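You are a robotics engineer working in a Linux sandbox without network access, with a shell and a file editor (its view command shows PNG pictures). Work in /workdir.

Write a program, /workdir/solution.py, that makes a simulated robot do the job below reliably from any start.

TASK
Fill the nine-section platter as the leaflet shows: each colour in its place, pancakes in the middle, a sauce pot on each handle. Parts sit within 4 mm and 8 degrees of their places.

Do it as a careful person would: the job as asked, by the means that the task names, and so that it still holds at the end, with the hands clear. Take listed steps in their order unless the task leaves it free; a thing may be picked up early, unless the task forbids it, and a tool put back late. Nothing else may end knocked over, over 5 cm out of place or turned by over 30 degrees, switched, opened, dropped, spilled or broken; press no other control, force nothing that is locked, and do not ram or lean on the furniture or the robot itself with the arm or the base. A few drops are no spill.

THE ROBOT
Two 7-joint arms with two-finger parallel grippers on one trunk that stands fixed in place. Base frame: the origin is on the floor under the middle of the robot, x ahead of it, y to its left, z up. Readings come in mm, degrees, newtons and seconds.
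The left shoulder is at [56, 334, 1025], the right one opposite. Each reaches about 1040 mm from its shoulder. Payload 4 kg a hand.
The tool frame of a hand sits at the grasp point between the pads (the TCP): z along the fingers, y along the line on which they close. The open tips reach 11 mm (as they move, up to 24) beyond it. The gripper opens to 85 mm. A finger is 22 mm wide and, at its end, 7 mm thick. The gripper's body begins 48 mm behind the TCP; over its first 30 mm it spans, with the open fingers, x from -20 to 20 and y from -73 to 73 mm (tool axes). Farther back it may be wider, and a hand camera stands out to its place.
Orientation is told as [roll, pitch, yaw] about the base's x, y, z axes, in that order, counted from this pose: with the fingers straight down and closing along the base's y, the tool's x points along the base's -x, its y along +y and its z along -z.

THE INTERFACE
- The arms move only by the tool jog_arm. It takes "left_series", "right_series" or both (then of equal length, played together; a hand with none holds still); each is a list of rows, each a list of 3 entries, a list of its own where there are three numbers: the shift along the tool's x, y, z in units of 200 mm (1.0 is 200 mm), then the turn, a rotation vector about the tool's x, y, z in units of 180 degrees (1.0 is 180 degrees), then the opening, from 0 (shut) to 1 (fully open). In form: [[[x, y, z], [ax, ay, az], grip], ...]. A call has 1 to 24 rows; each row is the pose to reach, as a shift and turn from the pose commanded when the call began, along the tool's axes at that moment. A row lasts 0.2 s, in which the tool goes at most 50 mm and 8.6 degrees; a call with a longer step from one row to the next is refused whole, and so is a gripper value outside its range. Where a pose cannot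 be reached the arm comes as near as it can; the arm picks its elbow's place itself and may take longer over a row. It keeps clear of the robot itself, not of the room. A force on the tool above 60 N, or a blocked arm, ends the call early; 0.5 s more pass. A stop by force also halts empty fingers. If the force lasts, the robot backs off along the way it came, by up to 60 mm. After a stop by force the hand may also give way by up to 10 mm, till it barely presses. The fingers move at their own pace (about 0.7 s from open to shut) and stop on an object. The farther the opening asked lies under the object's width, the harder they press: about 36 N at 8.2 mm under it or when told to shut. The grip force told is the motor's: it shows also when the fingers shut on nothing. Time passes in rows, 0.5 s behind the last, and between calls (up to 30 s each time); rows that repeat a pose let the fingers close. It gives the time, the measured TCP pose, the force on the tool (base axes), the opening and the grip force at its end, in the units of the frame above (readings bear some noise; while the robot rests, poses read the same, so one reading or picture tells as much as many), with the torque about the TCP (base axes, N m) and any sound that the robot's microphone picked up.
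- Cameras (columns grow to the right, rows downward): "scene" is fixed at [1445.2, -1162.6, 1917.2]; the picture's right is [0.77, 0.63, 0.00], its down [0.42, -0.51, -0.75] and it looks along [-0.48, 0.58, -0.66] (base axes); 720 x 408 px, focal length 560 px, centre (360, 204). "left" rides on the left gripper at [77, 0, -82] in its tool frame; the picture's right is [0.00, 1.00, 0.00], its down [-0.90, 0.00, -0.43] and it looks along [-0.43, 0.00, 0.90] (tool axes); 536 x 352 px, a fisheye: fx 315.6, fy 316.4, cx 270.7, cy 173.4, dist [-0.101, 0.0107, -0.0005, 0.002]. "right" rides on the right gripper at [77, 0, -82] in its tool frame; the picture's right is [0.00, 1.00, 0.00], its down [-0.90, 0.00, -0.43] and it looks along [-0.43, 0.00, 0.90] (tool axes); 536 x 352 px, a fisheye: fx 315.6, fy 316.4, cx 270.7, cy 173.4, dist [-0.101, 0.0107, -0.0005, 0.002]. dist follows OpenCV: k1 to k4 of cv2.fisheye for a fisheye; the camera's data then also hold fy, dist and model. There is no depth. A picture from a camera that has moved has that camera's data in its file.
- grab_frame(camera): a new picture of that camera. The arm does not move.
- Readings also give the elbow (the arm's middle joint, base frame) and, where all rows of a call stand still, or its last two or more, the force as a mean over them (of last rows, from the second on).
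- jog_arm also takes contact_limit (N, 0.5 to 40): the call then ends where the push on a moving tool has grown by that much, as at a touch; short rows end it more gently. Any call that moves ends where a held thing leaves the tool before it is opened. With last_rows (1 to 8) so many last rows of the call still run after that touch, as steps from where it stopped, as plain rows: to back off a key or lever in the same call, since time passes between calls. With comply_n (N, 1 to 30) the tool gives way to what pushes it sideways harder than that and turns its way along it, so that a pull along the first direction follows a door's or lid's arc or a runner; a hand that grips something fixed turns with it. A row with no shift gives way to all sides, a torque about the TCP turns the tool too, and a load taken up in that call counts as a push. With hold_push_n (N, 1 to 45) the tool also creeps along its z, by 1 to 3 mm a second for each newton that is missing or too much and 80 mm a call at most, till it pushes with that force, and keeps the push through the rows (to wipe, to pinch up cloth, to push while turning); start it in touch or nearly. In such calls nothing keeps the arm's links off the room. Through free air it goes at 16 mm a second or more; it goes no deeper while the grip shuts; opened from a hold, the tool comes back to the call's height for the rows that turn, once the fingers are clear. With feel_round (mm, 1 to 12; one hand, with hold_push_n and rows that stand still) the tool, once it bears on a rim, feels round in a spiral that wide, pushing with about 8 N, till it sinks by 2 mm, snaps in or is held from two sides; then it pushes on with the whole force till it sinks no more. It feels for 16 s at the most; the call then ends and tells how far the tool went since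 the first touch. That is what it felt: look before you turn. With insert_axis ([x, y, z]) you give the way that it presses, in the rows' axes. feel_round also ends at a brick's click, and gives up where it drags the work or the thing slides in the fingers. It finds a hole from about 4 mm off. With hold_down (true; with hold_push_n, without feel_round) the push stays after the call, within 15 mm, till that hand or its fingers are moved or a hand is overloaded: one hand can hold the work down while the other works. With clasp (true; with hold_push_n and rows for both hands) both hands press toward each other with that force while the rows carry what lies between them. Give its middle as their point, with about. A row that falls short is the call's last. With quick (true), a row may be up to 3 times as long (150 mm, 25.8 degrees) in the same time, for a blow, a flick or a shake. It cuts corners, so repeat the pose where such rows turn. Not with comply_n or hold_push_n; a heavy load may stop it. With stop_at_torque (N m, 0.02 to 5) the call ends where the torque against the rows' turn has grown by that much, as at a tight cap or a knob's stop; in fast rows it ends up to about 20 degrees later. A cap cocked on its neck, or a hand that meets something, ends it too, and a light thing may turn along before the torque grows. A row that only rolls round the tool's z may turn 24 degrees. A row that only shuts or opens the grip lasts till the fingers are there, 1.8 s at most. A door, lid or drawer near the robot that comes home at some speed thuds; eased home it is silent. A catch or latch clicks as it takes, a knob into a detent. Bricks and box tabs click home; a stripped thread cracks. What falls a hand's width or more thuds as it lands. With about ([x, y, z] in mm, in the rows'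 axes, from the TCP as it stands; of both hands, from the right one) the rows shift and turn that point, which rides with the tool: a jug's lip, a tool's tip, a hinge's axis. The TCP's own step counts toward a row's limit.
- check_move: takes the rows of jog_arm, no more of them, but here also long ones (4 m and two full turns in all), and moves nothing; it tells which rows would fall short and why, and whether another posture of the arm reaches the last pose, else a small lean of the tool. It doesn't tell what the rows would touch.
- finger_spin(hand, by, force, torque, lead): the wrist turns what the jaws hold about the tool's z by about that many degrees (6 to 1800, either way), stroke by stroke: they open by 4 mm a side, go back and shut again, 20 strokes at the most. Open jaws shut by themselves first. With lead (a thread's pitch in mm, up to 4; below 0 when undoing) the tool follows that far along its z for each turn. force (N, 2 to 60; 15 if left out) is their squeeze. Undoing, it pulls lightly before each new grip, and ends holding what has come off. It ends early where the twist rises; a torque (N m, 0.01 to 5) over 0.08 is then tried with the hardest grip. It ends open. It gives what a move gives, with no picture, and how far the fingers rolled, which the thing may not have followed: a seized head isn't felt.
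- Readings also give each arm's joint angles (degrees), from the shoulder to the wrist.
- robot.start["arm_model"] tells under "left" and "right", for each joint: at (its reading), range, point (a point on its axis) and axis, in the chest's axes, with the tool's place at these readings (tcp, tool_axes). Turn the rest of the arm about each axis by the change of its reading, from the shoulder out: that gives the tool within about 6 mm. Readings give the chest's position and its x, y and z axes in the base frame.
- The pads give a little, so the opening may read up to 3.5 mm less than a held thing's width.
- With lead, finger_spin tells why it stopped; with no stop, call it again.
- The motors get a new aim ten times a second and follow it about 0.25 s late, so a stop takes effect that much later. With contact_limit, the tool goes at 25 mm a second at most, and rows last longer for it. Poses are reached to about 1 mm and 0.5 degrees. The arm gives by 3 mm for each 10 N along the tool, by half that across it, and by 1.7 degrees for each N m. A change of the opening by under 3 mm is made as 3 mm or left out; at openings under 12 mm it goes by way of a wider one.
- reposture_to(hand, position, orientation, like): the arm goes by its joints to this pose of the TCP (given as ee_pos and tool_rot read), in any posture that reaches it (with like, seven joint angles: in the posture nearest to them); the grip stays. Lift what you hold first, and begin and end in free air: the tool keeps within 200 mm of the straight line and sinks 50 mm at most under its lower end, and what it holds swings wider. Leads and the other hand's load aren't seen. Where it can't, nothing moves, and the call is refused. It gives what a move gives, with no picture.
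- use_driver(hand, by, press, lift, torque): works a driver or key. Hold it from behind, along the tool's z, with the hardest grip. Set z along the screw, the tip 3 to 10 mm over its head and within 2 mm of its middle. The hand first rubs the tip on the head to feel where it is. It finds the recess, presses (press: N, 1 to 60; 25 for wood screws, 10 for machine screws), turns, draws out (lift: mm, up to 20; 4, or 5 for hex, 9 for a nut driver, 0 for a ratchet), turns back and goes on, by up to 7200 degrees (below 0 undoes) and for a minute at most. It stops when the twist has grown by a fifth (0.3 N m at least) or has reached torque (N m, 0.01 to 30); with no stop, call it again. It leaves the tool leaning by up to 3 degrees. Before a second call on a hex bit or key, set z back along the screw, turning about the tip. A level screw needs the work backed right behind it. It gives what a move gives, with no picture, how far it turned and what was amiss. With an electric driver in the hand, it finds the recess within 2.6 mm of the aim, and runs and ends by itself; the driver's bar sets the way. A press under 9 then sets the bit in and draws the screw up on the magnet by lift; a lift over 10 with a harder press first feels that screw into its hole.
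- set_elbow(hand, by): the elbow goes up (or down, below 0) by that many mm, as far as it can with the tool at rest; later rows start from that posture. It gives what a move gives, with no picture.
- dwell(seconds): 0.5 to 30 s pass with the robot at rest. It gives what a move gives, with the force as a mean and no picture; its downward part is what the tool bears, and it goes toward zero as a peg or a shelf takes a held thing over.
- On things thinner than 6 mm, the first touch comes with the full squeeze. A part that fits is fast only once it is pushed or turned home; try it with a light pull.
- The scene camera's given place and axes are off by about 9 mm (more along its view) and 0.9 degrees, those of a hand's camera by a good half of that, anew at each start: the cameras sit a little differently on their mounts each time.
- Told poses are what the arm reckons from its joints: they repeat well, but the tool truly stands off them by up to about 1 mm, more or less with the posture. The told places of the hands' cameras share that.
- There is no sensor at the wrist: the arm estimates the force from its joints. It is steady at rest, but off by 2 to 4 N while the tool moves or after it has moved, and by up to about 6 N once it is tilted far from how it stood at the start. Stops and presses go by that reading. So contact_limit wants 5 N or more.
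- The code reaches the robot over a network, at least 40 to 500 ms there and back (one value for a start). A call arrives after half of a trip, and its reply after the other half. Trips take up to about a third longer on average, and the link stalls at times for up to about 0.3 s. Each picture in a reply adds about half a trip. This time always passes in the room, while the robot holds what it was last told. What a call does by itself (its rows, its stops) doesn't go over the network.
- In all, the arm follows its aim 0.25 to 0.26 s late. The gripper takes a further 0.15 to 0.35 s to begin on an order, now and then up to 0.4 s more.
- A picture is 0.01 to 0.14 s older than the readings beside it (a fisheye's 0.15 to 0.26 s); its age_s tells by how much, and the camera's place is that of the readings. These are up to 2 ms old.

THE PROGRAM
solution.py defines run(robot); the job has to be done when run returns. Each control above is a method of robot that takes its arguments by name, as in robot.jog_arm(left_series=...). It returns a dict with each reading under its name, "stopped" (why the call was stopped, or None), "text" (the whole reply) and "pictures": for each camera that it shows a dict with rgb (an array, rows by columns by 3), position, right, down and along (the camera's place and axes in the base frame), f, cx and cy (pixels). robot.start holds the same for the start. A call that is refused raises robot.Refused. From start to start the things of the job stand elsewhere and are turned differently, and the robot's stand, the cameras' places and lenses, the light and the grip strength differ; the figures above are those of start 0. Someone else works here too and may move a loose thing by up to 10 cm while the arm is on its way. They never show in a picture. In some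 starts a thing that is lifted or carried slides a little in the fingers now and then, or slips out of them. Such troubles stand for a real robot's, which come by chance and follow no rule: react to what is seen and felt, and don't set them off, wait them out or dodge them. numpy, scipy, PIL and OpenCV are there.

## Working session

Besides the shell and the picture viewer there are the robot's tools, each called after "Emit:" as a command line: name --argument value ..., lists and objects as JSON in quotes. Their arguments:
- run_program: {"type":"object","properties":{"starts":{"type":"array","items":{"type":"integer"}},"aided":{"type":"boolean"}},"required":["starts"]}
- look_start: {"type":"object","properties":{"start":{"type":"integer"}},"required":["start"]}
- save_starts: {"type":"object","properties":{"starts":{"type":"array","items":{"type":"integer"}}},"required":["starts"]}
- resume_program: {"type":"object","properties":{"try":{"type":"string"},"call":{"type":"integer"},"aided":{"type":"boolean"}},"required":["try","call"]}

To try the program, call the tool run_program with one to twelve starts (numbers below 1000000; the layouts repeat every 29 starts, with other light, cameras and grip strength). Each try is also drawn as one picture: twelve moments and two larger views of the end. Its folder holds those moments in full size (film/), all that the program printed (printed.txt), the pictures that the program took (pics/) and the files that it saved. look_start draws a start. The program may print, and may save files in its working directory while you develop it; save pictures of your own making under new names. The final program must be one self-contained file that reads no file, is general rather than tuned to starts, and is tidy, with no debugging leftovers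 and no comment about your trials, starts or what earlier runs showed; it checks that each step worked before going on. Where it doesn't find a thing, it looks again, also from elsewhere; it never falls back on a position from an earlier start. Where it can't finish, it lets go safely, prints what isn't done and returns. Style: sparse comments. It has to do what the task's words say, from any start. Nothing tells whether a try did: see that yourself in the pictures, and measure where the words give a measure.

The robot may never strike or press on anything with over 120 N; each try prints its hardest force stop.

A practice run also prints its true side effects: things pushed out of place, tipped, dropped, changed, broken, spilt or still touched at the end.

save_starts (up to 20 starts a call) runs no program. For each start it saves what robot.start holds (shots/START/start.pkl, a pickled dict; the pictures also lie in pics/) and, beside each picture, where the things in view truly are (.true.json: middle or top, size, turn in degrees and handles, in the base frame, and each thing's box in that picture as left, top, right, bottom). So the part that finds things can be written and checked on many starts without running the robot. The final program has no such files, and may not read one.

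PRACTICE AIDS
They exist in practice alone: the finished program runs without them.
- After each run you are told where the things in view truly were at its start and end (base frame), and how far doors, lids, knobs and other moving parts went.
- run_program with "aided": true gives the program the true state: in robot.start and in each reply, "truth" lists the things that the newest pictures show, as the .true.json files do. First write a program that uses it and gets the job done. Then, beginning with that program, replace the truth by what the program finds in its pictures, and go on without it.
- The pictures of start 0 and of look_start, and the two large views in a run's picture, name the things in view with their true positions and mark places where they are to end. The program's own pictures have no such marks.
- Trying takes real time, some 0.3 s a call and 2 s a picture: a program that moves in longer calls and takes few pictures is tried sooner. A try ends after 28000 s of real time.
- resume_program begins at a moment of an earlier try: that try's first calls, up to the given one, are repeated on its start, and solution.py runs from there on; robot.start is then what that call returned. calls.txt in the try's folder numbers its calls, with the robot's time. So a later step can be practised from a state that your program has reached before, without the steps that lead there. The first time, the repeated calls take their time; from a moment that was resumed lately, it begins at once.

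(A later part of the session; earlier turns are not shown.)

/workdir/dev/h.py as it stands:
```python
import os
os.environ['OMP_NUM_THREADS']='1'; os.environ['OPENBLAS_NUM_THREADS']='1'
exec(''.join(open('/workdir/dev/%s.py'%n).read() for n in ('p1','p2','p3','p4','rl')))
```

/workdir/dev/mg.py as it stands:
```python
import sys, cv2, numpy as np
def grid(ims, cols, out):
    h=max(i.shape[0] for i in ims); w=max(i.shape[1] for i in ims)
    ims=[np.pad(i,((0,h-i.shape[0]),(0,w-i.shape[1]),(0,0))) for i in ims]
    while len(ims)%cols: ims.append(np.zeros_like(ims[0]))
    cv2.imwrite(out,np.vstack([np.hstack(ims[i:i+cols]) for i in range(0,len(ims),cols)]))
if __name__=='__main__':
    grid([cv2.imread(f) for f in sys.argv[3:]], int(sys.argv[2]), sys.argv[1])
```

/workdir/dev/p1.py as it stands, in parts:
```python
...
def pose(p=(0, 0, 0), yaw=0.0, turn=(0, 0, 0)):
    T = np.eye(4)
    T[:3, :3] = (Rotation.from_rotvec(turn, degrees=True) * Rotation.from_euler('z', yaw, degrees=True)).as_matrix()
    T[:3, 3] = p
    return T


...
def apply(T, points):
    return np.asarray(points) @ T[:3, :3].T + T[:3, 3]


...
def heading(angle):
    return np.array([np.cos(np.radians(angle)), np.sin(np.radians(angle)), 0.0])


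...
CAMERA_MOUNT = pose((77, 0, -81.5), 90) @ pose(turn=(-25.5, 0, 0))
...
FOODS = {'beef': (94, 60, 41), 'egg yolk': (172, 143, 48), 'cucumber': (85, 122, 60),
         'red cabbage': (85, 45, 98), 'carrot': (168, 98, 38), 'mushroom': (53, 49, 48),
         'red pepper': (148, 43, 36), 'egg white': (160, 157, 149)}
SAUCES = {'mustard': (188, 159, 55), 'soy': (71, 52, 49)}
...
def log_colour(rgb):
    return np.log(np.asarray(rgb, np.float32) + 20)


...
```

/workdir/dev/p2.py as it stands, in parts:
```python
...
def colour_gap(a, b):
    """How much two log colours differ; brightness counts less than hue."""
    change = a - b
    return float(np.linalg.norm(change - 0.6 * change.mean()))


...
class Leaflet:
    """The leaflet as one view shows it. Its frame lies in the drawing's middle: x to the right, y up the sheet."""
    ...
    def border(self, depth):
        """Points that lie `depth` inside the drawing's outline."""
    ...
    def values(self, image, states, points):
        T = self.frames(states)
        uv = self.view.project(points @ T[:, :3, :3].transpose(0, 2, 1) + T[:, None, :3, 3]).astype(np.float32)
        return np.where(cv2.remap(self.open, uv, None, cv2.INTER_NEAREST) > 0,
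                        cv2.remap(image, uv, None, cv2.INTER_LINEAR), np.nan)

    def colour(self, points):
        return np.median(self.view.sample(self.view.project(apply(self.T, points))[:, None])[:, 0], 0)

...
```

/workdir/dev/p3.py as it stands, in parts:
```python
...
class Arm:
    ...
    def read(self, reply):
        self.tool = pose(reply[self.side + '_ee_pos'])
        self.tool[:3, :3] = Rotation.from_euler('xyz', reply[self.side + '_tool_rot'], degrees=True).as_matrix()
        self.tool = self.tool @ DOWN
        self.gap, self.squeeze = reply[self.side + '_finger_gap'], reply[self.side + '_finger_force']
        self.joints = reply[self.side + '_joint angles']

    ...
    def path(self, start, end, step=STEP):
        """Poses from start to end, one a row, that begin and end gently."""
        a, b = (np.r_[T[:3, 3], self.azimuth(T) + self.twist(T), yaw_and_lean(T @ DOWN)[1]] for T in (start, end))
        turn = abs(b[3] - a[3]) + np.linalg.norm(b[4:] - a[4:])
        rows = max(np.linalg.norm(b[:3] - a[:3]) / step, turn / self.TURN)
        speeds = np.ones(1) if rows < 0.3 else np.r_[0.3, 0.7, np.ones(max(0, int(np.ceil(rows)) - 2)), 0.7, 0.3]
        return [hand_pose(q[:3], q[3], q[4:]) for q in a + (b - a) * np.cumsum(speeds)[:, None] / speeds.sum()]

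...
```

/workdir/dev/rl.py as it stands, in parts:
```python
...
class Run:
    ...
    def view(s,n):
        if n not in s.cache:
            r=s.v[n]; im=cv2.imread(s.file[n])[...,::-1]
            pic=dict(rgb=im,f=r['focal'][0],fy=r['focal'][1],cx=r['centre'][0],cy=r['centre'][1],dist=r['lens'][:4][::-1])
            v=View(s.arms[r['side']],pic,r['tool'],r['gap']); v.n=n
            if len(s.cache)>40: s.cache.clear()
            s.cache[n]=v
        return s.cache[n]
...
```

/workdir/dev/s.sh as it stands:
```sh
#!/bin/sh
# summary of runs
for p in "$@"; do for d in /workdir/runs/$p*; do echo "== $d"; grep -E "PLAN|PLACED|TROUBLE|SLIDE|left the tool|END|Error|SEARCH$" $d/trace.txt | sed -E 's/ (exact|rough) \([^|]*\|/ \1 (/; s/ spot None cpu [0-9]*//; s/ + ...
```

```bash
cd /workdir; cat dev/rl.py; ls runs | tr '\n' ' '; cat > dev/u10.py <<'E'
exec(open('/workdir/dev/h.py').read())
import glob
np.set_printoptions(precision=2,suppress=True,linewidth=200)
for d in sorted(glob.glob('/workdir/runs/01[0-5]_*')):
    p=os.path.basename(d)
    try: R=Run(p)
    except Exception as e: continue
    for n in list(R.v)[:3 if '302' in p else 1]:
        v=R.view(n); v.arm.mount=CAMERA_MOUNT
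        L=Leaflet(v,850)
        white = 190 / L.colour(L.border(-7))
        section = [(r, t * r, 0) for r in np.linspace(50, 108, 12) for t in np.linspace(-0.3, 0.3, 9)]
        pot = [(L.POT, 0, 0) + heading(a) * r for a in range(0, 360, 15) for r in (14, 20, 26)]
        out=[]
        for colours, patch in ((FOODS, section), (SAUCES, pot)):
            turns = [pose(yaw=a) for a in np.arange(len(colours)) * 360 / len(colours)]
            seen = [log_colour(L.colour(apply(turn, patch)) * white) for turn in turns]
            cost = np.array([[colour_gap(s, log_colour(c)) for s in seen] for c in colours.values()])
            k=linear_sum_assignment(cost)[1]; own=cost[np.arange(len(k)),k]
            swap=min(cost[i,k[j]]+cost[j,k[i]]-own[i]-own[j] for i in range(len(k)) for j in range(i))
            out.append('%s %s swap %.2f'%(k,own,swap))
        print(p,n,'q%.2f'%L.quality,L.colour(L.border(-7)),*out)
E
python3 dev/u10.py
```

```text
# load a logged run: exec after p1..p4
import sys,pickle,glob,time,os
sys.path.insert(0,'/workdir/dev')
from mg import grid
np.set_printoptions(precision=2,suppress=True,linewidth=200)
class FakeArm:
    def __init__(s,side): s.side=side; s.mount=CAMERA_MOUNT.copy(); s.white=np.array(LIGHT,float)
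class Run:
    def __init__(s,pat):
        s.dir=sorted(glob.glob('/workdir/runs/%s*'%pat))[0]; s.log=pickle.load(open(s.dir+'/log.pkl','rb'))
        s.arms={h:FakeArm(h) for h in ('left','right')}
        for h in s.arms:
            if h in s.log: s.arms[h].mount,s.arms[h].white=s.log[h]
        s.v={r['n']:r for r in s.log['views']}; s.fits=s.log['fits']; s.cache={}
        files=sorted([f for f in glob.glob(s.dir+'/pics/*.png') if int(os.path.basename(f).split('_')[0])>0],key=lambda f:int(os.path.basename(f).split('_')[0])); s.file=dict(zip(s.v,files))
        s.bodies=dict(make_parts(),platter=make_platter())
    def view(s,n):
        if n not in s.cache:
            r=s.v[n]; im=cv2.imread(s.file[n])[...,::-1]
            pic=dict(rgb=im,f=r['focal'][0],fy=r['focal'][1],cx=r['centre'][0],cy=r['centre'][1],dist=r['lens'][:4][::-1])
            v=View(s.arms[r['side']],pic,r['tool'],r['gap']); v.n=n
            if len(s.cache)>40: s.cache.clear()
            s.cache[n]=v
        return s.cache[n]
    def others(s,f): return [s.bodies[k].at(T) for k,T in f['others'].items()]
def draw(v,fits,s=1.5):
    im=cv2.resize(v.rgb[...,::-1].astype(np.uint8),None,fx=s,fy=s,interpolation=cv2.INTER_CUBIC)
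    for f in fits:
        if f.count<12: continue
        for e,(o,st) in zip(f.edges,f.matches):
            if e.view is v:
                m=e.moves(f.T); q=e.uv+e.across*m[:,None]
                for a,ok in zip(q,st/(1+(o-m)**4)): cv2.circle(im,tuple(np.round((a+.5)*s-.5).astype(int)),1 if s<2 else 2,(0,255,0) if ok>.5 else (255,0,255),-1)
    return im
def _p(T): return 'None' if T is None else '(%.1f %.1f %.1f|%.1f t%.1f)' % (*T[:3, 3], yaw_of(T), tilt_of(T))
002_start1 004_start0 005_start0 006_start13 006_start16 006_start24 006_start5 007_start16 007_start19 007_start25 007_start27 007_start53 007_start7 008_start116 009_start0 010_start145 010_start34 010_start42 011_start106 011_start141 011_start30 011_start45 011_start60 011_start65 011_start82 011_start90 012_start30 013_start90 014_start30 014_start60 014_start82 015_start120 015_start151 015_start182 015_start212 015_start242 015_start272 015_start302 015_start333 015_start363 015_start394 015_start424 015_start455 010_start145 4 q1.00 [228.85 219.67 212.1 ] [4 3 2 1 0 7 6 5] [0.18 0.11 0.11 0.16 0.1  0.26 0.16 0.17] swap 0.32 [1 0] [0.02 0.19] swap 1.19
010_start34 4 q1.00 [212.12 203.   192.84] [4 3 2 1 0 7 6 5] [0.14 0.16 0.1  0.16 0.09 0.22 0.12 0.16] swap 0.30 [1 0] [0.07 0.19] swap 1.18
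010_start42 4 q0.98 [200.43 201.38 196.68] [4 3 2 1 0 7 6 5] [0.18 0.14 0.13 0.19 0.1  0.24 0.15 0.16] swap 0.31 [1 0] [0.01 0.17] swap 1.24
011_start106 4 q1.00 [165.7  157.61 151.61] [4 3 2 1 0 7 6 5] [0.14 0.18 0.12 0.17 0.08 0.2  0.1  0.16] swap 0.32 [1 0] [0.08 0.19] swap 1.21
011_start141 4 q0.95 [202.71 204.66 203.04] [4 3 2 1 0 7 6 5] [0.18 0.15 0.12 0.18 0.11 0.26 0.17 0.17] swap 0.30 [1 0] [0.01 0.17] swap 1.23
011_start30 4 q0.98 [254.72 254.38 253.41] [4 3 2 1 0 7 6 5] [0.22 0.23 0.15 0.21 0.13 0.29 0.21 0.13] swap 0.24 [1 0] [0.06 0.19] swap 1.14
011_start45 4 q0.97 [244.05 238.57 233.82] [4 3 2 1 0 7 6 5] [0.18 0.12 0.12 0.17 0.09 0.24 0.15 0.16] swap 0.34 [1 0] [0.02 0.16] swap 1.25
011_start60 4 q0.99 [192.46 189.86 190.32] [4 3 2 1 0 7 6 5] [0.18 0.13 0.12 0.17 0.09 0.23 0.16 0.16] swap 0.32 [1 0] [0.02 0.15] swap 1.27
011_start65 4 q1.00 [215.06 213.46 211.08] [4 3 2 1 0 7 6 5] [0.17 0.13 0.12 0.17 0.1  0.25 0.15 0.16] swap 0.31 [1 0] [0.02 0.17] swap 1.23
011_start82 4 q1.00 [218.18 205.21 201.07] [4 3 2 1 0 7 6 5] [0.17 0.12 0.12 0.17 0.1  0.24 0.16 0.16] swap 0.32 [1 0] [0.01 0.16] swap 1.24
011_start90 4 q1.00 [199.72 205.04 200.58] [4 3 2 1 0 7 6 5] [0.17 0.14 0.12 0.18 0.1  0.24 0.16 0.16] swap 0.31 [1 0] [0.02 0.17] swap 1.23
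014_start30 4 q0.98 [254.68 254.43 253.62] [4 3 2 1 0 7 6 5] [0.23 0.23 0.15 0.22 0.14 0.29 0.21 0.13] swap 0.23 [1 0] [0.06 0.2 ] swap 1.13
014_start60 4 q0.99 [192.17 189.64 189.28] [4 3 2 1 0 7 6 5] [0.18 0.13 0.12 0.17 0.09 0.24 0.17 0.16] swap 0.32 [1 0] [0.01 0.15] swap 1.26
014_start82 4 q1.00 [218.64 205.2  201.26] [4 3 2 1 0 7 6 5] [0.17 0.12 0.12 0.17 0.1  0.24 0.16 0.16] swap 0.32 [1 0] [0.01 0.16] swap 1.25
015_start120 4 q1.00 [248.83 248.29 241.89] [4 3 2 1 0 7 6 5] [0.2  0.23 0.12 0.18 0.14 0.26 0.19 0.16] swap 0.25 [1 0] [0.03 0.15] swap 1.21
015_start151 4 q1.00 [245.48 241.53 238.39] [4 3 2 1 0 7 6 5] [0.21 0.24 0.12 0.18 0.12 0.26 0.19 0.17] swap 0.27 [1 0] [0.05 0.15] swap 1.23
015_start182 4 q1.00 [229.42 224.53 224.88] [4 3 2 1 0 7 6 5] [0.18 0.17 0.12 0.18 0.11 0.25 0.15 0.17] swap 0.29 [1 0] [0.02 0.18] swap 1.22
015_start212 4 q1.00 [211.67 198.93 188.61] [4 3 2 1 0 7 6 5] [0.18 0.12 0.12 0.18 0.09 0.24 0.16 0.16] swap 0.32 [1 0] [0.02 0.17] swap 1.25
015_start242 4 q1.00 [245.09 251.96 248.83] [4 3 2 1 0 7 6 5] [0.21 0.09 0.08 0.16 0.14 0.33 0.26 0.15] swap 0.28 [1 0] [0.02 0.19] swap 1.18
015_start272 4 q1.00 [209.22 199.36 191.47] [4 3 2 1 0 7 6 5] [0.17 0.14 0.12 0.18 0.1  0.24 0.15 0.16] swap 0.31 [1 0] [0.02 0.17] swap 1.24
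015_start302 4 q0.97 [226.68 223.67 214.34] [4 3 2 1 0 7 6 5] [0.2  0.37 0.14 0.2  0.24 0.24 0.16 0.15] swap 0.18 [1 0] [0.16 0.18] swap 0.98
015_start302 6 q0.55 [244.27 244.13 236.7 ] [4 3 2 1 0 7 6 5] [0.2  0.35 0.12 0.2  0.24 0.26 0.44 0.13] swap 0.18 [1 0] [0.15 0.18] swap 1.00
015_start302 8 q1.00 [236.81 233.95 223.85] [4 3 2 1 0 7 6 5] [0.21 0.38 0.14 0.2  0.24 0.25 0.16 0.15] swap 0.18 [1 0] [0.17 0.19] swap 0.96
015_start333 4 q1.00 [202.12 212.94 223.6 ] [4 3 2 1 0 7 6 5] [0.18 0.13 0.12 0.17 0.1  0.24 0.16 0.16] swap 0.31 [1 0] [0.01 0.16] swap 1.26
015_start363 4 q0.99 [191.51 191.54 190.92] [4 3 2 1 0 7 6 5] [0.14 0.14 0.11 0.18 0.1  0.23 0.13 0.15] swap 0.31 [1 0] [0.07 0.19] swap 1.16
015_start394 4 q1.00 [254.07 253.38 247.64] [4 3 2 1 0 7 6 5] [0.19 0.27 0.14 0.21 0.16 0.25 0.16 0.14] swap 0.24 [1 0] [0.05 0.2 ] swap 1.12
015_start424 4 q1.00 [217.66 222.1  227.02] [4 3 2 1 0 7 6 5] [0.2  0.12 0.13 0.18 0.12 0.26 0.18 0.17] swap 0.30 [1 0] [0.03 0.16] swap 1.21
015_start455 4 q1.00 [214.61 206.35 202.02] [4 3 2 1 0 7 6 5] [0.17 0.14 0.13 0.18 0.09 0.23 0.14 0.16] swap 0.31 [1 0] [0.02 0.16] swap 1.26
```

```bash
cd /workdir; dev/s.sh 015_start272 015_start394 015_start424; cat runs/015_start272/printed.txt
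```

```text
== /workdir/runs/015_start272
 35 91 SLIDE (695.1 91.0 850.6|87.7 t0.0) ['(655.1 91.0 850.6|87.7 t0.0)', '(575.1 51.0 850.6|87.7 t0.0)', '(555.1 31.0 850.6|87.7 t0.0)']
 44 132 l jog 18 (562.1 160.9 876.0|87.5 t0.4) gap 52.1 20.7 F [0.8, 0.2, -0.7] j3 -13.6 j7 66.1 stopped in row 6 (left hand): the held thing left the
 58 161 PLAN beef right exact (-90.0 t0.0) from (652.7 -170.2 853.2|0.8 t0.0)
 73 193 PLACED beef [ 0.8 -0.2 1. ] -0.2 True
 73 193 PLAN red cabbage right exact (90.0 t0.0) from (739.3 -170.7 854.6|0.3 t0.0)
 88 224 PLACED red cabba [ 1.1 -0.5 0.8] 0.3 True
 88 224 PLAN egg yolk right exact (-90.0 t0.0) from (652.9 -266.6 853.4|0.9 t0.0)
103 256 PLACED egg yolk [1.1 0.7 1.5] -0.2 True
103 256 PLAN cucumber right exact (90.0 t0.0) from (739.5 -265.5 854.8|-178.0 t0.0)
119 289 PLACED cucumber [ 0.7 -0.4 0.6] -0.1 True
119 289 PLAN mushroom right exact (-90.0 t0.0) from (653.0 -362.1 853.4|-3.6 t0.0)
134 319 PLACED mushroom [ 1.4 -0.4 1.2] -0.0 True
134 319 PLAN red pepper right exact (-90.0 t0.0) from (739.2 -360.9 854.5|3.3 t0.0)
149 350 PLACED red peppe [ 1.2 -0.2 0.9] -0.4 True
149 350 PLAN carrot left exact (90.0 t0.0) from (636.1 552.3 854.3|-178.9 t0.0)
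167 391 PLACED carrot [ 1.3 -1.2 0.4] -0.1 True
167 391 PLAN egg white left exact (90.0 t0.0) from (722.1 549.4 853.3|177.8 t0.0)
183 426 PLACED egg white [ 1.6 -1.1 -0.1] -0.2 True
194 451 SEARCH
201 465 PLAN cucumber right exact (90.0 t0.0) from (502.8 38.1 858.6|178.6 t0.0)
219 507 PLACED cucumber [ 0.2 -0.4 1.2] 0.1 True
230 533 PLAN eight-sided dish left exact (0.0 t0.0) from (724.6 353.3 851.8|178.8 t0.0)
244 561 PLACED eight-sid [ 0.4 -0.6 0.4] 0.1 True
244 561 PLAN pancakes left exact (0.0 t0.0) from (688.0 432.3 853.7|-165.0 t0.0)
259 590 PLACED pancakes [ 0.5 -0.3 0.5] 0.0 True
259 590 PLAN soy left exact (0.0 t0.0) from (625.7 360.9 852.8|-180.0 t0.0)
273 616 PLACED soy [0.5 0.4 1. ] 0.0 True
273 616 PLAN mustard left exact (0.0 t0.0) from (620.4 475.4 851.9|-165.0 t0.0)
288 646 PLACED mustard [ 1. -0.1 1.7] 0.0 True
299 670 SEARCH
306 684 SLIDE (559.4 34.9 848.9|88.7 t0.0) ['(599.4 64.9 848.9|87.7 t0.0)', '(629.4 64.9 848.9|87.7 t0.0)', '(689.4 94.9 848.9|87.7 t0.0)']
328 738 SEARCH
335 753 SEARCH
342 772 TROUBLE cucumber: no way to take it to its place
359 810 TROUBLE cucumber: no way to take it to its place
359 810 TROUBLE cucumber: no way to take it to its place
359 810 TROUBLE cucumber: no way to take it to its place
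359 810 TROUBLE cucumber: no way to take it to its place
377 844 TROUBLE cucumber: no way to take it to its place
377 844 TROUBLE cucumber: no way to take it to its place
389 871 SEARCH
398 896 END cpu 55
== /workdir/runs/015_start394
 35 91 SLIDE (607.1 65.0 849.4|165.0 t0.0) ['(567.1 35.0 849.4|165.0 t0.0)']
 45 126 PLAN beef right rough (157.5 t0.0) from (633.5 -176.8 852.8|-2.1 t0.0) spot (512.0 -124.0 849.4|0.0 t0.0) cpu 18
 45 126 PLAN red cabbage right exact (-90.0 t0.0) from (727.3 -165.0 851.6|-111.7 t0.1)
 62 157 PLACED red cabba [0.8 0.7 1.6] -0.0 True
 62 157 PLAN egg yolk right exact (-90.0 t0.0) from (620.3 -271.7 851.8|-11.1 t0.1)
 78 185 PLACED egg yolk [0.6 0.3 1.1] -0.0 True
 78 185 PLAN cucumber right exact (-90.0 t0.0) from (715.6 -276.6 853.6|179.2 t0.0)
 93 213 PLACED cucumber [0.7 0.2 0.9] 0.1 True
 93 213 PLAN mushroom right rough (-157.5 t0.0) from (624.1 -369.1 851.9|-6.5 t0.0) spot (512.0 -124.0 849.4|0.0 t0.0) cpu 20
 93 213 PLAN red pepper right exact (-90.0 t5.0) from (710.2 -372.0 850.8|0.6 t0.1)
108 241 PLACED red peppe [0.5 0.6 1.1] -0.1 True
108 241 PLAN carrot left exact (-90.0 t0.0) from (647.9 497.4 853.7|-178.6 t0.0)
125 276 PLACED carrot [-0. -0. 1.6] -0.1 True
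125 276 PLAN egg white left exact (90.0 t0.0) from (734.5 496.6 854.2|178.3 t0.0)
141 308 PLACED egg white [ 1. -0.5 1.1] -0.1 True
141 308 PLAN beef right exact (-90.0 t0.0) from (633.5 -176.8 852.8|-2.1 t0.0)
158 341 PLACED beef [0.9 0.2 0.5] -0.0 True
158 341 PLAN mushroom right rough (-157.5 t0.0) from (623.3 -367.1 853.1|-6.5 t0.0) spot (512.0 -124.0 849.4|0.0 t0.0) cpu 23
171 363 PLAN mushroom left exact (90.0 t0.0) from (512.4 -124.5 849.4|0.1 t0.0)
187 396 PLACED mushroom [ 0.7 0. -0.2] -0.2 True
194 407 PLAN eight-sided dish left exact (0.0 t0.0) from (737.9 300.5 854.1|134.1 t0.0)
208 431 PLACED eight-sid [-0.2 0.1 -0.1] -0.3 True
208 431 PLAN pancakes left exact (0.0 t0.0) from (728.0 388.9 853.3|180.0 t0.0)
217 449 l jog (567.4 38.3 954.5|150.8 t0.4) gap 40.9 0.0 F [3.4, 1.6, 0.2] j3 -0.6 j7 -1.1 stopped in row 13 (left hand): the held thing left the tool
217 449 TROUBLE the left arm did not arrive: stopped in row 13 (left hand): the held thing left the tool; the commanded pose is now the measured one
220 452 SEARCH
227 464 PLAN pancakes right exact (0.0 t0.0) from (587.5 81.5 891.1|-135.0 t0.0)
235 484 r jog (585.5 78.4 930.5|-134.9 t0.3) gap 43.0 10.0 F [-0.1, -0.2, 1.9] j3 -9.6 j7 4.5 stopped in row 1 (right hand): the held thing left the t
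236 485 r jog (585.6 78.4 930.3|-134.9 t0.3) gap 42.7 8.6 F [0.4, 0.0, 1.5] j3 -9.6 j7 4.5 stopped in row 1 (right hand): the held thing left the tool
246 499 PLACED pancakes [-1. -0.9 -4.2] 0.0 False
246 499 TROUBLE pancakes: no way to take it to its place
261 524 TROUBLE pancakes: no way to take it to its place
261 524 TROUBLE pancakes: no way to take it to its place
261 524 TROUBLE pancakes: no way to take it to its place
261 524 TROUBLE pancakes: no way to take it to its place
279 559 TROUBLE pancakes: no way to take it to its place
279 559 TROUBLE pancakes: no way to take it to its place
279 559 PLAN mustard left exact (0.0 t12.0) from (660.1 316.7 850.6|-180.0 t0.0)
294 587 PLACED mustard [ 0.4 -0.5 1.2] 0.0 True
294 587 PLAN soy left exact (0.0 t0.0) from (637.2 401.6 851.7|180.0 t0.0)
296 591 PLAN soy left exact (0.0 t0.0) from (685.6 435.7 854.6|-165.0 t0.0)
298 593 PLAN soy left exact (0.0 t0.0) from (703.7 448.4 854.3|-165.0 t0.0)
312 615 PLACED soy [-0.2 -0.2 0.6] 0.0 True
324 637 SEARCH
331 650 SLIDE (567.0 35.8 849.9|165.2 t0.0) ['(607.0 65.8 849.9|165.0 t0.0)']
351 688 SEARCH
360 711 END cpu 54
== /workdir/runs/015_start424
 35 90 SLIDE (631.1 43.8 851.1|117.6 t0.0) ['(611.1 23.8 851.1|117.6 t0.0)', '(571.1 3.8 851.1|117.6 t0.0)']
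 46 126 PLAN beef right exact (-90.0 t0.0) from (654.1 -218.6 853.3|0.2 t0.1)
 64 159 PLACED beef [0.8 0.4 1. ] -0.1 True
 64 159 PLAN red cabbage right exact (90.0 t0.0) from (739.5 -220.1 854.5|0.1 t0.0)
 80 189 PLACED red cabba [ 1. -0.5 0.9] 0.2 True
 80 189 PLAN egg yolk right exact (-90.0 t0.0) from (652.9 -315.7 853.3|0.8 t0.0)
 95 216 PLACED egg yolk [1. 0.8 1. ] 0.1 True
 95 216 PLAN cucumber right exact (90.0 t0.0) from (740.2 -314.1 855.8|-178.0 t0.0)
100 224 TROUBLE cucumber: not between the fingers
102 227 PLAN cucumber right exact (-90.0 t0.0) from (739.1 -314.7 855.3|-178.1 t0.0)
105 236 PLAN cucumber right exact (-90.0 t0.0) from (700.9 -260.4 854.2|-178.6 t0.1)
121 262 PLACED cucumber [0.2 0.6 1.1] 0.3 True
121 262 TROUBLE mushroom: no way to take it to its place
121 262 TROUBLE mushroom: no way to take it to its place
121 262 TROUBLE mushroom: no way to take it to its place
136 284 PLAN mushroom right rough (157.5 t34.0) from (653.5 -409.4 854.5|-4.0 t0.1) spot (536.0 -172.0 851.1|0.0 t0.0) cpu 29
136 284 PLAN red pepper right rough (157.5 t12.0) from (729.3 -403.5 852.3|-7.9 t0.1) spot (536.0 -172.0 851.1|0.0 t0.0) cpu 29
136 284 PLAN carrot left exact (90.0 t0.0) from (636.9 492.2 854.9|-173.1 t0.1)
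151 318 PLACED carrot [ 0.6 -0.9 1. ] 0.2 True
151 318 PLAN egg white left exact (90.0 t0.0) from (721.6 496.8 853.6|-177.9 t0.0)
158 331 l jog 15 (721.5 497.6 952.2|-88.3 t0.1) gap 49.9 0.0 F [0.7, 0.2, -0.4] j3 8.7 j7 -75.7 stopped in row 9 (left hand): the held thing left the 
161 338 TROUBLE egg white: it is not in the fingers as it was
166 345 SEARCH
197 408 PLAN egg white left exact (90.0 t5.0) from (722.1 498.4 854.1|-176.7 t0.0)
213 443 PLACED egg white [ 1. -0.1 1.6] -0.0 True
213 443 PLAN mushroom right rough (157.5 t34.0) from (653.5 -409.4 854.5|-4.0 t0.1) spot (536.0 -172.0 851.1|0.0 t0.0) cpu 42
228 471 PLAN mushroom right exact (90.0 t0.0) from (535.8 -171.2 851.1|-0.2 t0.0)
244 498 PLACED mushroom [ 1.2 -0.9 0.3] -0.2 True
244 498 PLAN red pepper right exact (-90.0 t0.0) from (728.9 -402.4 854.4|-7.7 t0.0)
259 526 PLACED red peppe [ 1.4 -0.1 0.5] -0.4 True
268 544 PLAN eight-sided dish left exact (0.0 t5.0) from (740.4 302.8 854.2|-178.1 t0.0)
283 571 PLACED eight-sid [-0.2 0.3 0.9] 0.1 True
283 571 PLAN pancakes left exact (0.0 t0.0) from (733.6 419.5 853.0|-165.0 t0.0)
291 584 l jog 15 (734.4 419.2 895.2|-164.9 t0.2) gap 41.6 1.9 F [0.5, -0.5, -0.7] j3 20.3 j7 -1.4 stopped in row 1 (left hand): the held thing left th
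299 598 PLACED pancakes [0.4 0.1 0.3] 0.0 True
299 598 PLAN mustard left exact (0.0 t12.0) from (646.8 310.5 852.2|-180.0 t0.0)
314 621 PLACED mustard [0.8 1.3 2.9] 0.0 True
314 621 PLAN soy left exact (0.0 t0.0) from (617.0 410.3 853.0|-165.0 t0.0)
328 645 PLACED soy [0.5 0.4 0.9] 0.0 True
340 665 SEARCH
347 678 SLIDE (572.0 3.8 849.6|117.7 t0.0) ['(632.0 43.8 849.6|117.6 t0.0)']
367 718 SEARCH
376 741 END cpu 57
cucumber: no way to take it to its place
cucumber: no way to take it to its place
cucumber: no way to take it to its place
cucumber: no way to take it to its place
cucumber: no way to take it to its place
cucumber: no way to take it to its place
cucumber: no way to take it to its place
Not in place: cucumber
```

```bash
cd /workdir; grep -vE " (l|r) (jog|set|dwe)" runs/015_start272/trace.txt | awk '$1>=183 && $1<=202 || $1>=288 && $1<=345' | cut -c1-200 | grep -E "cucumber|eight|look|INSP|SEARCH|platter"
```

```text
183   426     look l 183
183   426       fit platter  OK q0.79 n114 d [0.  0.1 0.1] [ 0.  0. -0.] (559.5 35.1 850.3|89.0 t0.0)
183   426 INSPECT
183   426 SEARCH_PLATTER
185   431     look l 185
185   431       fit platter  OK q0.81 n177 d [-0.2 -0.1 -0.6] [-0. -0. -0.] (559.7 34.8 849.7|88.9 t0.0)
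187   434     look l 187
187   434       fit platter  OK q0.78 n169 d [-0.1  0.1 -0.3] [-0. -0. -0.] (559.6 34.7 849.3|88.9 t0.0)
187   434       fit cucumber  FAIL q0.51 n151 d [-0.2  0.1  0. ] [-0.  0. -0.] (501.3 35.7 854.4|178.9 t0.0)
189   438     look l 189
189   438       fit platter  OK q0.77 n134 d [-0.1 -0.4 -0.3] [0.  0.  0.2] (559.9 34.6 849.0|89.1 t0.0)
189   438       fit cucumber  FAIL q0.52 n115 d [ 0.5 -0.3  0.4] [-0. -0.  0.] (500.9 35.9 854.4|179.1 t0.0)
192   445     look l 192
192   445       fit platter  OK q0.86 n135 d [0.1 0.2 0.6] [-0.  0. -0.] (559.7 34.7 849.6|89.1 t0.0)
192   445       fit cucumber  FAIL q0.50 n130 d [ 0.4 -0.6 -0.2] [-0.   0.  -0.1] (500.8 36.3 854.3|179.0 t0.0)
194   451     look l 194
194   451       fit platter  OK q0.75 n116 d [ 0.2  0.3 -0.5] [-0.   0.  -0.3] (559.4 34.9 849.1|88.7 t0.0)
194   451       fit cucumber  FAIL q0.53 n134 d [ 0.3  0.2 -0.1] [-0.   0.   0.1] (500.6 36.0 854.0|178.8 t0.0)
194   451 SEARCH
196   454     look l 196
198   458     look l 198
201   465     look l 201
201   465   find_near cucumber True (502.8 38.1 858.6|178.6 t0.0)
201   465 INSPECTED ['beef [ 0.9 -0.3  0.6] -0.3', 'egg yolk [1.  1.7 0.1] 0.3', 'cucumber [-1.8 -1.9  4.5] -0.1', 'red cabba [ 1.  -0.2 -0.3] -0.1', 'carrot [ 1.1 -0.5  0.1] 0.0', 'mushroom [ 1.2  0.
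201   465 PLAN cucumber right exact (0.0 0.0 39.2|90.0 t0.0) from (502.8 38.1 858.6|178.6 t0.0) spot None cpu 28
288   646     look l 288
288   646       fit platter  OK q0.89 n89 d [ 0.3 -0.1 -0.2] [ 0.  -0.   0.1] (559.7 36.0 848.8|89.0 t0.0)
288   646 INSPECT
288   646 SEARCH_PLATTER
290   650     look l 290
290   650       fit platter  OK q0.82 n96 d [-1.5 -0.2 -0.1] [ 0.   0.  -0.1] (559.8 34.5 848.7|88.9 t0.0)
292   652     look l 292
292   652       fit platter  OK q0.78 n102 d [ 0.1  0.4 -0. ] [-0. -0. -0.] (559.4 34.6 848.7|88.9 t0.0)
292   652       fit cucumber  FAIL q0.48 n120 d [-0.1 -0.1  0.1] [ 0. -0.  0.] (501.0 35.9 853.8|178.9 t0.0)
292   652       fit eight-sided dish  OK q0.73 n49 d [ 1.1 -0.1  0.4] [-0.  -0.   0.1] (559.5 35.7 854.1|88.9 t0.0)
294   657     look l 294
294   657       fit platter  OK q0.80 n94 d [ 0.2 -0.2  0.4] [0.  0.  0.2] (559.6 34.8 849.1|89.1 t0.0)
294   657       fit cucumber  OK q0.67 n116 d [ 0.4 -0.2  0.7] [-0. -0. -0.] (500.7 36.0 854.8|179.1 t0.0)
294   657       fit eight-sided dish  FAIL q0.60 n44 d [ 0.5 -0.4  0.5] [-0.  -0.   0.1] (560.1 35.3 854.6|89.2 t0.0)
297   664     look l 297
297   664       fit platter  OK q0.87 n74 d [0.  0.3 0.1] [-0.   0.  -0.1] (559.3 34.8 849.2|89.0 t0.0)
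297   664       fit eight-sided dish  OK q0.77 n54 d [-0.2  0.1  0.4] [ 0.  0. -0.] (559.2 34.6 854.6|89.0 t0.0)
299   670     look l 299
299   670       fit platter  OK q0.81 n82 d [ 0.1 -0.  -0.2] [-0.   0.  -0.3] (559.4 34.9 848.9|88.7 t0.0)
299   670       fit eight-sided dish  OK q0.64 n51 d [ 0.7 -0.3  0.3] [-0. -0.  0.] (559.7 35.5 854.3|88.7 t0.0)
299   670 SEARCH
301   672     look l 301
303   677     look l 303
306   684     look l 306
306   684   find_near eight-sided dish True (559.7 34.9 856.2|88.9 t0.0)
306   684 INSPECTED ['beef [ 0.3 -0.6  0.4] -0.2', 'egg yolk [ 0.8 -0.3  0.5] -0.2', 'cucumber [ 0.4 -0.2  0.7] -0.0', 'red cabba [ 0.6 -0.6  0.6] -0.2', 'carrot [-0.  -1.  -0.4] -0.1', 'mushroom [1.4
308   694     look l 308
308   694       fit platter  OK q0.81 n58 d [ 0.2  0.  -0.3] [0.  0.  0.1] (559.4 35.1 848.7|88.9 t0.0)
317   714     look l 317
317   714       fit platter  OK q0.81 n62 d [ 0.2 -0.4 -0.3] [ 0.   0.  -0.2] (689.8 95.8 848.6|87.5 t0.0)
317   714 INSPECT
317   714 SEARCH_PLATTER
319   718     look l 319
319   718       fit platter  OK q0.77 n101 d [-0.9  0.4  0. ] [-0.   0.  -0.3] (689.3 94.9 848.7|87.2 t0.0)
321   720     look l 321
321   720       fit platter  OK q0.76 n90 d [-0.   0.4  0.2] [-0.  -0.  -0.1] (688.9 94.9 848.9|87.1 t0.0)
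321   720       fit cucumber  FAIL q0.54 n104 d [-0.3 -0.5 -0.1] [0.  0.  0.1] (630.8 98.3 853.8|177.3 t0.0)
321   720       fit eight-sided dish  OK q0.64 n80 d [ 1.4 -0.1  0.1] [-0.  -0.   0.1] (689.1 96.3 854.0|87.2 t0.0)
323   725     look l 323
323   725       fit platter  OK q0.81 n88 d [ 0.6 -0.5  0.1] [-0.   0.   0.2] (689.5 95.5 849.0|87.3 t0.0)
323   725       fit cucumber  FAIL q0.59 n111 d [ 0.4 -0.1  0.6] [-0.  -0.  -0.1] (630.7 98.4 854.6|177.2 t0.0)
323   725       fit eight-sided dish  OK q0.64 n58 d [ 0.6 -0.5  0.3] [ 0. -0. -0.] (690.0 96.1 854.2|87.3 t0.0)
326   732     look l 326
326   732       fit platter  OK q0.89 n73 d [ 0.1  0.6 -0.1] [-0. -0.  0.] (688.9 95.6 848.9|87.3 t0.0)
326   732       fit cucumber  FAIL q0.59 n97 d [ 0.1  0.5 -0.1] [-0.   0.   0.1] (630.4 97.8 853.8|177.5 t0.0)
326   732       fit eight-sided dish  FAIL q0.56 n53 d [-0.2 -0.4  0.1] [-0. -0.  0.] (689.3 95.4 854.0|87.4 t0.0)
328   738     look l 328
328   738       fit platter  OK q0.81 n67 d [ 0.1 -0.   0.1] [-0.   0.  -0.3] (688.9 95.7 849.0|87.0 t0.0)
328   738       fit cucumber  FAIL q0.62 n83 d [-0.3  0.2  0. ] [-0.   0.   0.2] (630.8 98.6 854.0|177.2 t0.0)
328   738       fit eight-sided dish  FAIL q0.51 n53 d [ 0.5 -0.6  0.4] [-0.  -0.   0.1] (689.6 96.1 854.4|87.1 t0.0)
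328   738 SEARCH
330   741     look l 330
332   745     look l 332
335   753     look l 335
335   753   find_near cucumber True (630.6 99.7 858.1|176.7 t0.0)
335   753 SEARCH
337   761     look l 337
339   765     look l 339
342   772     look l 342
342   772   find_near eight-sided dish True (689.4 96.1 856.3|87.6 t0.0)
342   772 INSPECTED ['beef [ 0.2 -0.6  0.4] -0.2', 'egg yolk [ 1.3 -0.7  0.4] 0.2', 'cucumber [ 0.  -1.   4.1] -0.3', 'red cabba [ 0.9 -0.6  0.3] 0.1', 'carrot [ 0.1 -1.2 -0.4] -0.0', 'mushroom [1.7 0
342   772 TROUBLE cucumber: no way to take it to its place
```

```bash
cd /workdir; cat dev/u6.py; python3 dev/u6.py 015_start272:187:cucumber 015_start272:189:cucumber 015_start272:192:cucumber 015_start272:187:beef 015_start272:321:cucumber 015_start272:321:eight; grep -E "fit (beef|carrot|red|egg|mush|cuc)" runs/015_start272/trace.txt | awk '$1==187' | cut -c1-150
```

```text
exec(open('/workdir/dev/h.py').read())
ims=[]
for a in sys.argv[1:]:
    r,n,name=a.split(':'); n=int(n); R=Run(r)
    f=[f for f in R.fits if f['n']==n and f['name'].startswith(name)][0]
    v=R.view(n); F=Fit(R.bodies[f['name']].at(f['T0']),[v],R.others(f),f['spread'],f['frame'])
    print(r,n,f['name'],'q %.2f'%F.quality,F.count,_p(F.T))
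    s=2.4; im=draw(v,[F],s); c=v.project(apply(F.T,[[0,0,18]]))[0]*s
    im=cv2.getRectSubPix(im,(400,400),(float(c[0]),float(c[1]))); cv2.putText(im,a[9:],(5,20),0,0.6,(255,255,0),2); ims.append(im)
grid(ims,4,'/workdir/v/a.png')
015_start272 187 cucumber q 0.51 151 (501.3 35.7 854.4|178.9 t0.0)
015_start272 189 cucumber q 0.52 115 (500.9 35.9 854.4|179.1 t0.0)
015_start272 192 cucumber q 0.50 130 (500.8 36.3 854.3|179.0 t0.0)
015_start272 187 beef q 0.83 113 (558.1 -24.7 855.0|-91.3 t0.0)
015_start272 321 cucumber q 0.54 104 (630.8 98.3 853.8|177.3 t0.0)
015_start272 321 eight-sided dish q 0.64 80 (689.1 96.3 854.0|87.2 t0.0)
187   434       fit beef  OK q0.83 n113 d [ 0.9 -0.3  0.6] [-0.  -0.  -0.3] (558.1 -24.7 855.0|-91.3 t0.0)
187   434       fit egg yolk  FAIL q0.57 n112 d [ 0.3  0.4 -0. ] [ 0.   0.  -0.2] (517.4 -6.3 854.3|-136.3 t0.0)
187   434       fit cucumber  FAIL q0.51 n151 d [-0.2  0.1  0. ] [-0.  0. -0.] (501.3 35.7 854.4|178.9 t0.0)
187   434       fit red cabbage  FAIL q0.55 n147 d [ 0.4 -0.3 -0.1] [-0.   0.  -0.2] (518.9 77.4 854.2|133.7 t0.0)
187   434       fit carrot  OK q0.65 n125 d [ 1.1 -0.5  0.1] [-0. -0.  0.] (561.2 94.3 854.4|88.9 t0.0)
187   434       fit mushroom  OK q0.77 n137 d [ 1.2  0.1 -0.5] [-0.1  0.  -0. ] (602.5 76.2 853.8|43.9 t0.1)
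187   434       fit red pepper  OK q0.93 n86 d [ 1.2 -0.2  1. ] [ 0.  -0.  -0.1] (619.3 33.4 855.4|-1.2 t0.0)
187   434       fit egg white  OK q0.72 n85 d [ 1.  -0.5  0.4] [-0.  -0.  -0.2] (600.5 -8.5 854.8|-46.3 t0.0)
```

View /workdir/v/a.png

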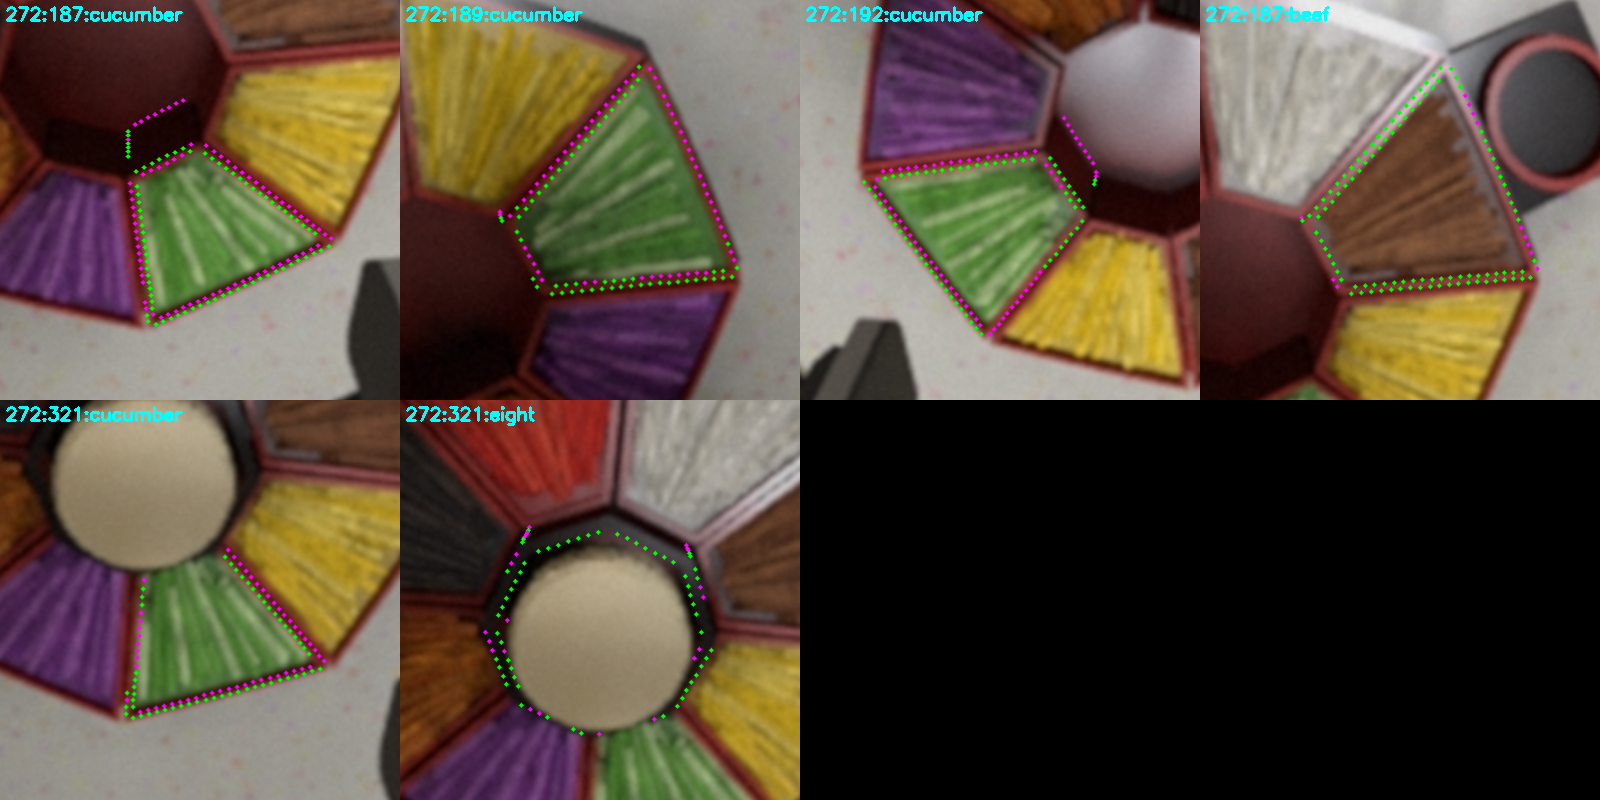

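```bash
cd /workdir; awk '$1>=208 && $1<=247' runs/015_start394/trace.txt | cut -c1-175 | sed -E 's/ +/ /g; s/j3 [-0-9.]+ j7 [-0-9.]+//'; grep "fit pancakes" runs/015_start394/trace.txt | awk '$1>247' | cut -c1-130; python3 dev/u6.py 015_start394:239:pan 015_start394:246:pan 015_start394:$(grep "fit pancakes" runs/015_start394/trace.txt | awk '$1>300{print $1; exit}'):pan
```

```text
208 431 look l 208
208 431 fit platter OK q0.83 n72 d [ 0.5 -0.4 0.1] [-0. -0. -0.2] (567.7 36.4 850.6|165.4 t0.0)
208 431 fit eight-sided dish OK q0.90 n112 d [-0.2 0.1 -0.1] [-0. 0. -0.] (567.9 36.2 855.5|165.1 t0.0)
208 431 PLACED eight-sid [-0.2 0.1 -0.1] -0.3 True
208 431 PLAN pancakes left exact (0.0 0.0 39.2|0.0 t0.0) from (728.0 388.9 853.3|180.0 t0.0) spot None cpu 26
209 435 l jog (727.3 388.8 957.5|179.8 t0.1) gap 55.6 0.0 F [2.6, -1.0, 1.3]  
210 435 look l 210
210 435 fit pancakes OK q0.78 n45 d [0.2 0.3 0.4] [-0. 0. 0.] (727.9 388.7 853.7|-180.0 t0.0)
211 436 l jog (728.3 388.4 921.7|-179.7 t0.2) gap 55.6 0.0 F [3.5, -2.0, 1.7]  
212 439 l jog 7.0 (728.1 389.0 892.8|-179.7 t0.2) gap 55.6 0.0 F [2.5, -0.6, 2.1]  
213 439 look l 213
213 439 fit pancakes OK q0.88 n47 d [ 0.3 -0.3 -0.1] [-0. -0. 0.] (727.6 389.0 853.6|-180.0 t0.0)
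214 440 l jog (728.4 388.9 893.6|-179.8 t0.1) gap 40.9 11.0 F [2.9, -1.5, 5.2]  
215 442 l dwe (728.4 388.9 893.4|-179.8 t0.1) gap 41.6 3.1 F [5.4, -1.3, 3.9]  
216 446 l jog 15 (728.3 389.1 955.0|-179.8 t0.1) gap 41.6 2.5 F [1.7, -2.3, -1.5]  
217 449 l jog (567.4 38.3 954.5|150.8 t0.4) gap 40.9 0.0 F [3.4, 1.6, 0.2]  stopped in row 13 (left hand): the held thing left the tool; is now the meas
217 449 TROUBLE the left arm did not arrive: stopped in row 13 (left hand): the held thing left the tool; the commanded pose is now the measured one
217 449 RECOVER
218 450 l jog (567.4 38.0 954.7|150.8 t0.4) gap 50.8 0.1 F [3.6, 1.6, 0.4]  
218 450 SEARCH_PLATTER
219 452 l jog (567.9 36.7 1039.4|149.8 t0.3) gap 85.0 0.0 F [4.6, -2.4, 0.3]  
220 452 look l 220
220 452 fit platter OK q0.81 n113 d [ 0.3 0.2 -0.6] [ 0. 0. -0.] (567.3 36.2 850.1|165.4 t0.0)
220 452 SEARCH
221 453 l jog (566.6 38.8 1019.4|150.2 t0.2) gap 85.0 0.1 F [2.4, -1.7, 0.1]  
222 453 look l 222
223 457 l jog (566.6 39.0 1019.4|60.0 t0.1) gap 85.0 0.1 F [2.6, -0.4, 0.7]  
224 457 look l 224
225 461 l jog (566.5 38.7 1019.5|154.0 t0.1) gap 85.0 0.0 F [4.2, -0.9, 1.8]  
226 464 l jog (566.7 38.5 1019.8|-119.9 t0.1) gap 85.0 0.1 F [1.7, -0.7, 0.4]  
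227 464 look l 227
227 464 find_near pancakes True (587.5 81.5 891.1|-0.0 t0.0)
227 464 PLAN pancakes right exact (0.0 0.0 39.2|0.0 t0.0) from (587.5 81.5 891.1|-135.0 t0.0) spot None cpu 28
228 471 l jog (398.9 479.3 1141.2|90.0 t0.3) gap 85.0 0.1 F [1.1, 0.2, 0.9]  
229 472 r set (399.2 -479.8 1140.2|90.0 t0.0) gap 72.4 0.1 F [-0.1, -1.3, 0.1]  
230 477 r jog (587.1 82.0 995.1|-135.3 t0.2) gap 55.3 0.0 F [-0.5, 0.2, 0.7]  
231 477 look r 231
231 477 fit pancakes OK q0.73 n42 d [3. 0.7 1.2] [ 0. -0. -0.] (585.9 78.8 892.3|-135.0 t0.0)
231 477 fit pancakes OK q0.70 n43 d [2.9 0.9 2.2] [ 0.6 -1.9 0. ] (586.1 78.8 893.3|-135.0 t2.0)
232 479 r jog (585.9 78.2 959.7|-134.8 t0.1) gap 55.3 0.0 F [0.3, -0.3, 2.0]  
233 481 r jog 7.0 (585.6 78.3 931.3|-134.8 t0.2) gap 55.3 0.0 F [0.0, -0.1, 1.6]  
234 481 look r 234
234 481 fit pancakes OK q0.58 n45 d [0.7 0.2 0.9] [ 0. -0. 0.] (585.5 78.1 893.2|-135.0 t0.0)
234 481 fit pancakes OK q0.58 n46 d [1.2 0.4 0.8] [ 0.8 -1.4 -0. ] (585.4 77.7 893.1|-135.0 t1.6)
235 484 r jog (585.5 78.4 930.5|-134.9 t0.3) gap 43.0 10.0 F [-0.1, -0.2, 1.9]  stopped in row 1 (right hand): the held thing left the tool; is now the m
236 485 r jog (585.6 78.4 930.3|-134.9 t0.3) gap 42.7 8.6 F [0.4, 0.0, 1.5]  stopped in row 1 (right hand): the held thing left the tool; is now the meas
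237 486 r jog (585.6 78.5 930.5|-134.9 t0.4) gap 41.6 4.3 F [0.7, 0.1, 1.3]  
238 488 r dwe (585.6 78.5 930.4|-134.9 t0.4) gap 41.6 4.4 F [0.4, 0.4, 1.6]  
239 490 r jog 15 (585.5 78.2 952.7|-134.9 t0.4) gap 41.6 3.5 F [-0.2, 0.8, -0.7]  
240 492 r jog (567.6 36.4 952.2|-149.4 t0.4) gap 41.6 4.3 F [-0.3, 1.4, 0.0]  
241 492 look r 241
241 492 fit pancakes OK q0.55 n35 d [-0.2 0.2 -0.2] [0. 0. 0.] (567.7 36.0 914.8|-149.5 t0.0)
241 492 fit pancakes OK q0.66 n35 d [-0.2 0.5 0.7] [ 0.1 -0.8 0. ] (567.9 35.7 915.7|-149.5 t0.8)
241 492 fit platter OK q0.91 n116 d [-0.2 0.8 -0.4] [ 0. -0. -0.1] (567.3 35.4 849.6|165.3 t0.0)
242 493 r jog (566.2 35.9 942.1|-149.7 t1.0) gap 41.3 2.6 F [-0.5, 0.3, 0.5]  
243 495 r jog 7.0 (567.1 35.7 923.8|-149.7 t1.1) gap 41.3 2.8 F [-0.2, 0.8, 4.7]  
244 496 r jog (567.0 35.6 921.5|-149.7 t1.1) gap 51.1 0.1 F [-0.2, 0.5, 2.9]  
245 499 r jog (567.1 35.5 959.0|-149.7 t1.1) gap 51.1 0.0 F [-0.5, -1.6, -0.4]  
246 499 look r 246
246 499 fit platter OK q0.91 n119 d [-0.1 -0. 0.1] [-0. 0. -0.1] (567.4 35.4 849.8|165.2 t0.0)
246 499 fit pancakes FAIL q0.46 n31 d [-0.8 -0.3 -1.8] [-0. 0. 0.] (568.5 35.9 884.0|-149.9 t0.0)
246 499 fit pancakes OK q0.81 n25 d [-1.8 -0.7 -4.2] [-0.6 2.1 0. ] (569.2 36.8 881.5|-149.9 t2.2)
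246 499 PLACED pancakes [-1. -0.9 -4.2] 0.0 False
246 499 TROUBLE pancakes: no way to take it to its place
247 504 r jog (680.5 -270.4 1038.0|-180.0 t0.4) gap 85.0 0.1 F [-0.2, 1.8, 1.6]  
316   620       fit pancakes  FAIL q0.35 n31 d [-0.2 -0.2  0. ] [-0.  0. -0.] (567.4 36.2 885.8|165.2 t0.0)
318   624       fit pancakes  FAIL q0.51 n41 d [-1.6 -1.   0.7] [-0.  0. -0.] (569.0 36.2 886.5|165.2 t0.0)
322   632       fit pancakes  FAIL q0.36 n29 d [-0.2 -0.3 -0.1] [-0.  0. -0.] (567.4 35.8 885.8|165.2 t0.0)
324   637       fit pancakes  FAIL q0.25 n38 d [-0.2  0.1 -0.1] [0. 0. 0.] (567.1 35.6 885.8|165.2 t0.0)
344   672       fit pancakes  FAIL q0.40 n35 d [-0.2 -0.3 -0.1] [-0.  0.  0.] (606.5 66.5 885.9|164.9 t0.0)
346   676       fit pancakes  FAIL q0.54 n41 d [-1.7 -0.9  0.6] [-0.  0. -0.] (608.3 66.6 886.7|164.9 t0.0)
349   683       fit pancakes  OK q0.56 n34 d [-0.5  0.3 -0. ] [0. 0. 0.] (606.6 66.1 886.2|164.9 t0.0)Traceback (most recent call last):
  File "/workdir/dev/u6.py", line 5, in <module>
    f=[f for f in R.fits if f['n']==n and f['name'].startswith(name)][0]
      ~~~~~~~~~~~~~~~~~~~~~~~~~~~~~~~~~~~~~~~~~~~~~~~~~~~~~~~~~~~~~~~^^^
IndexError: list index out of range
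```

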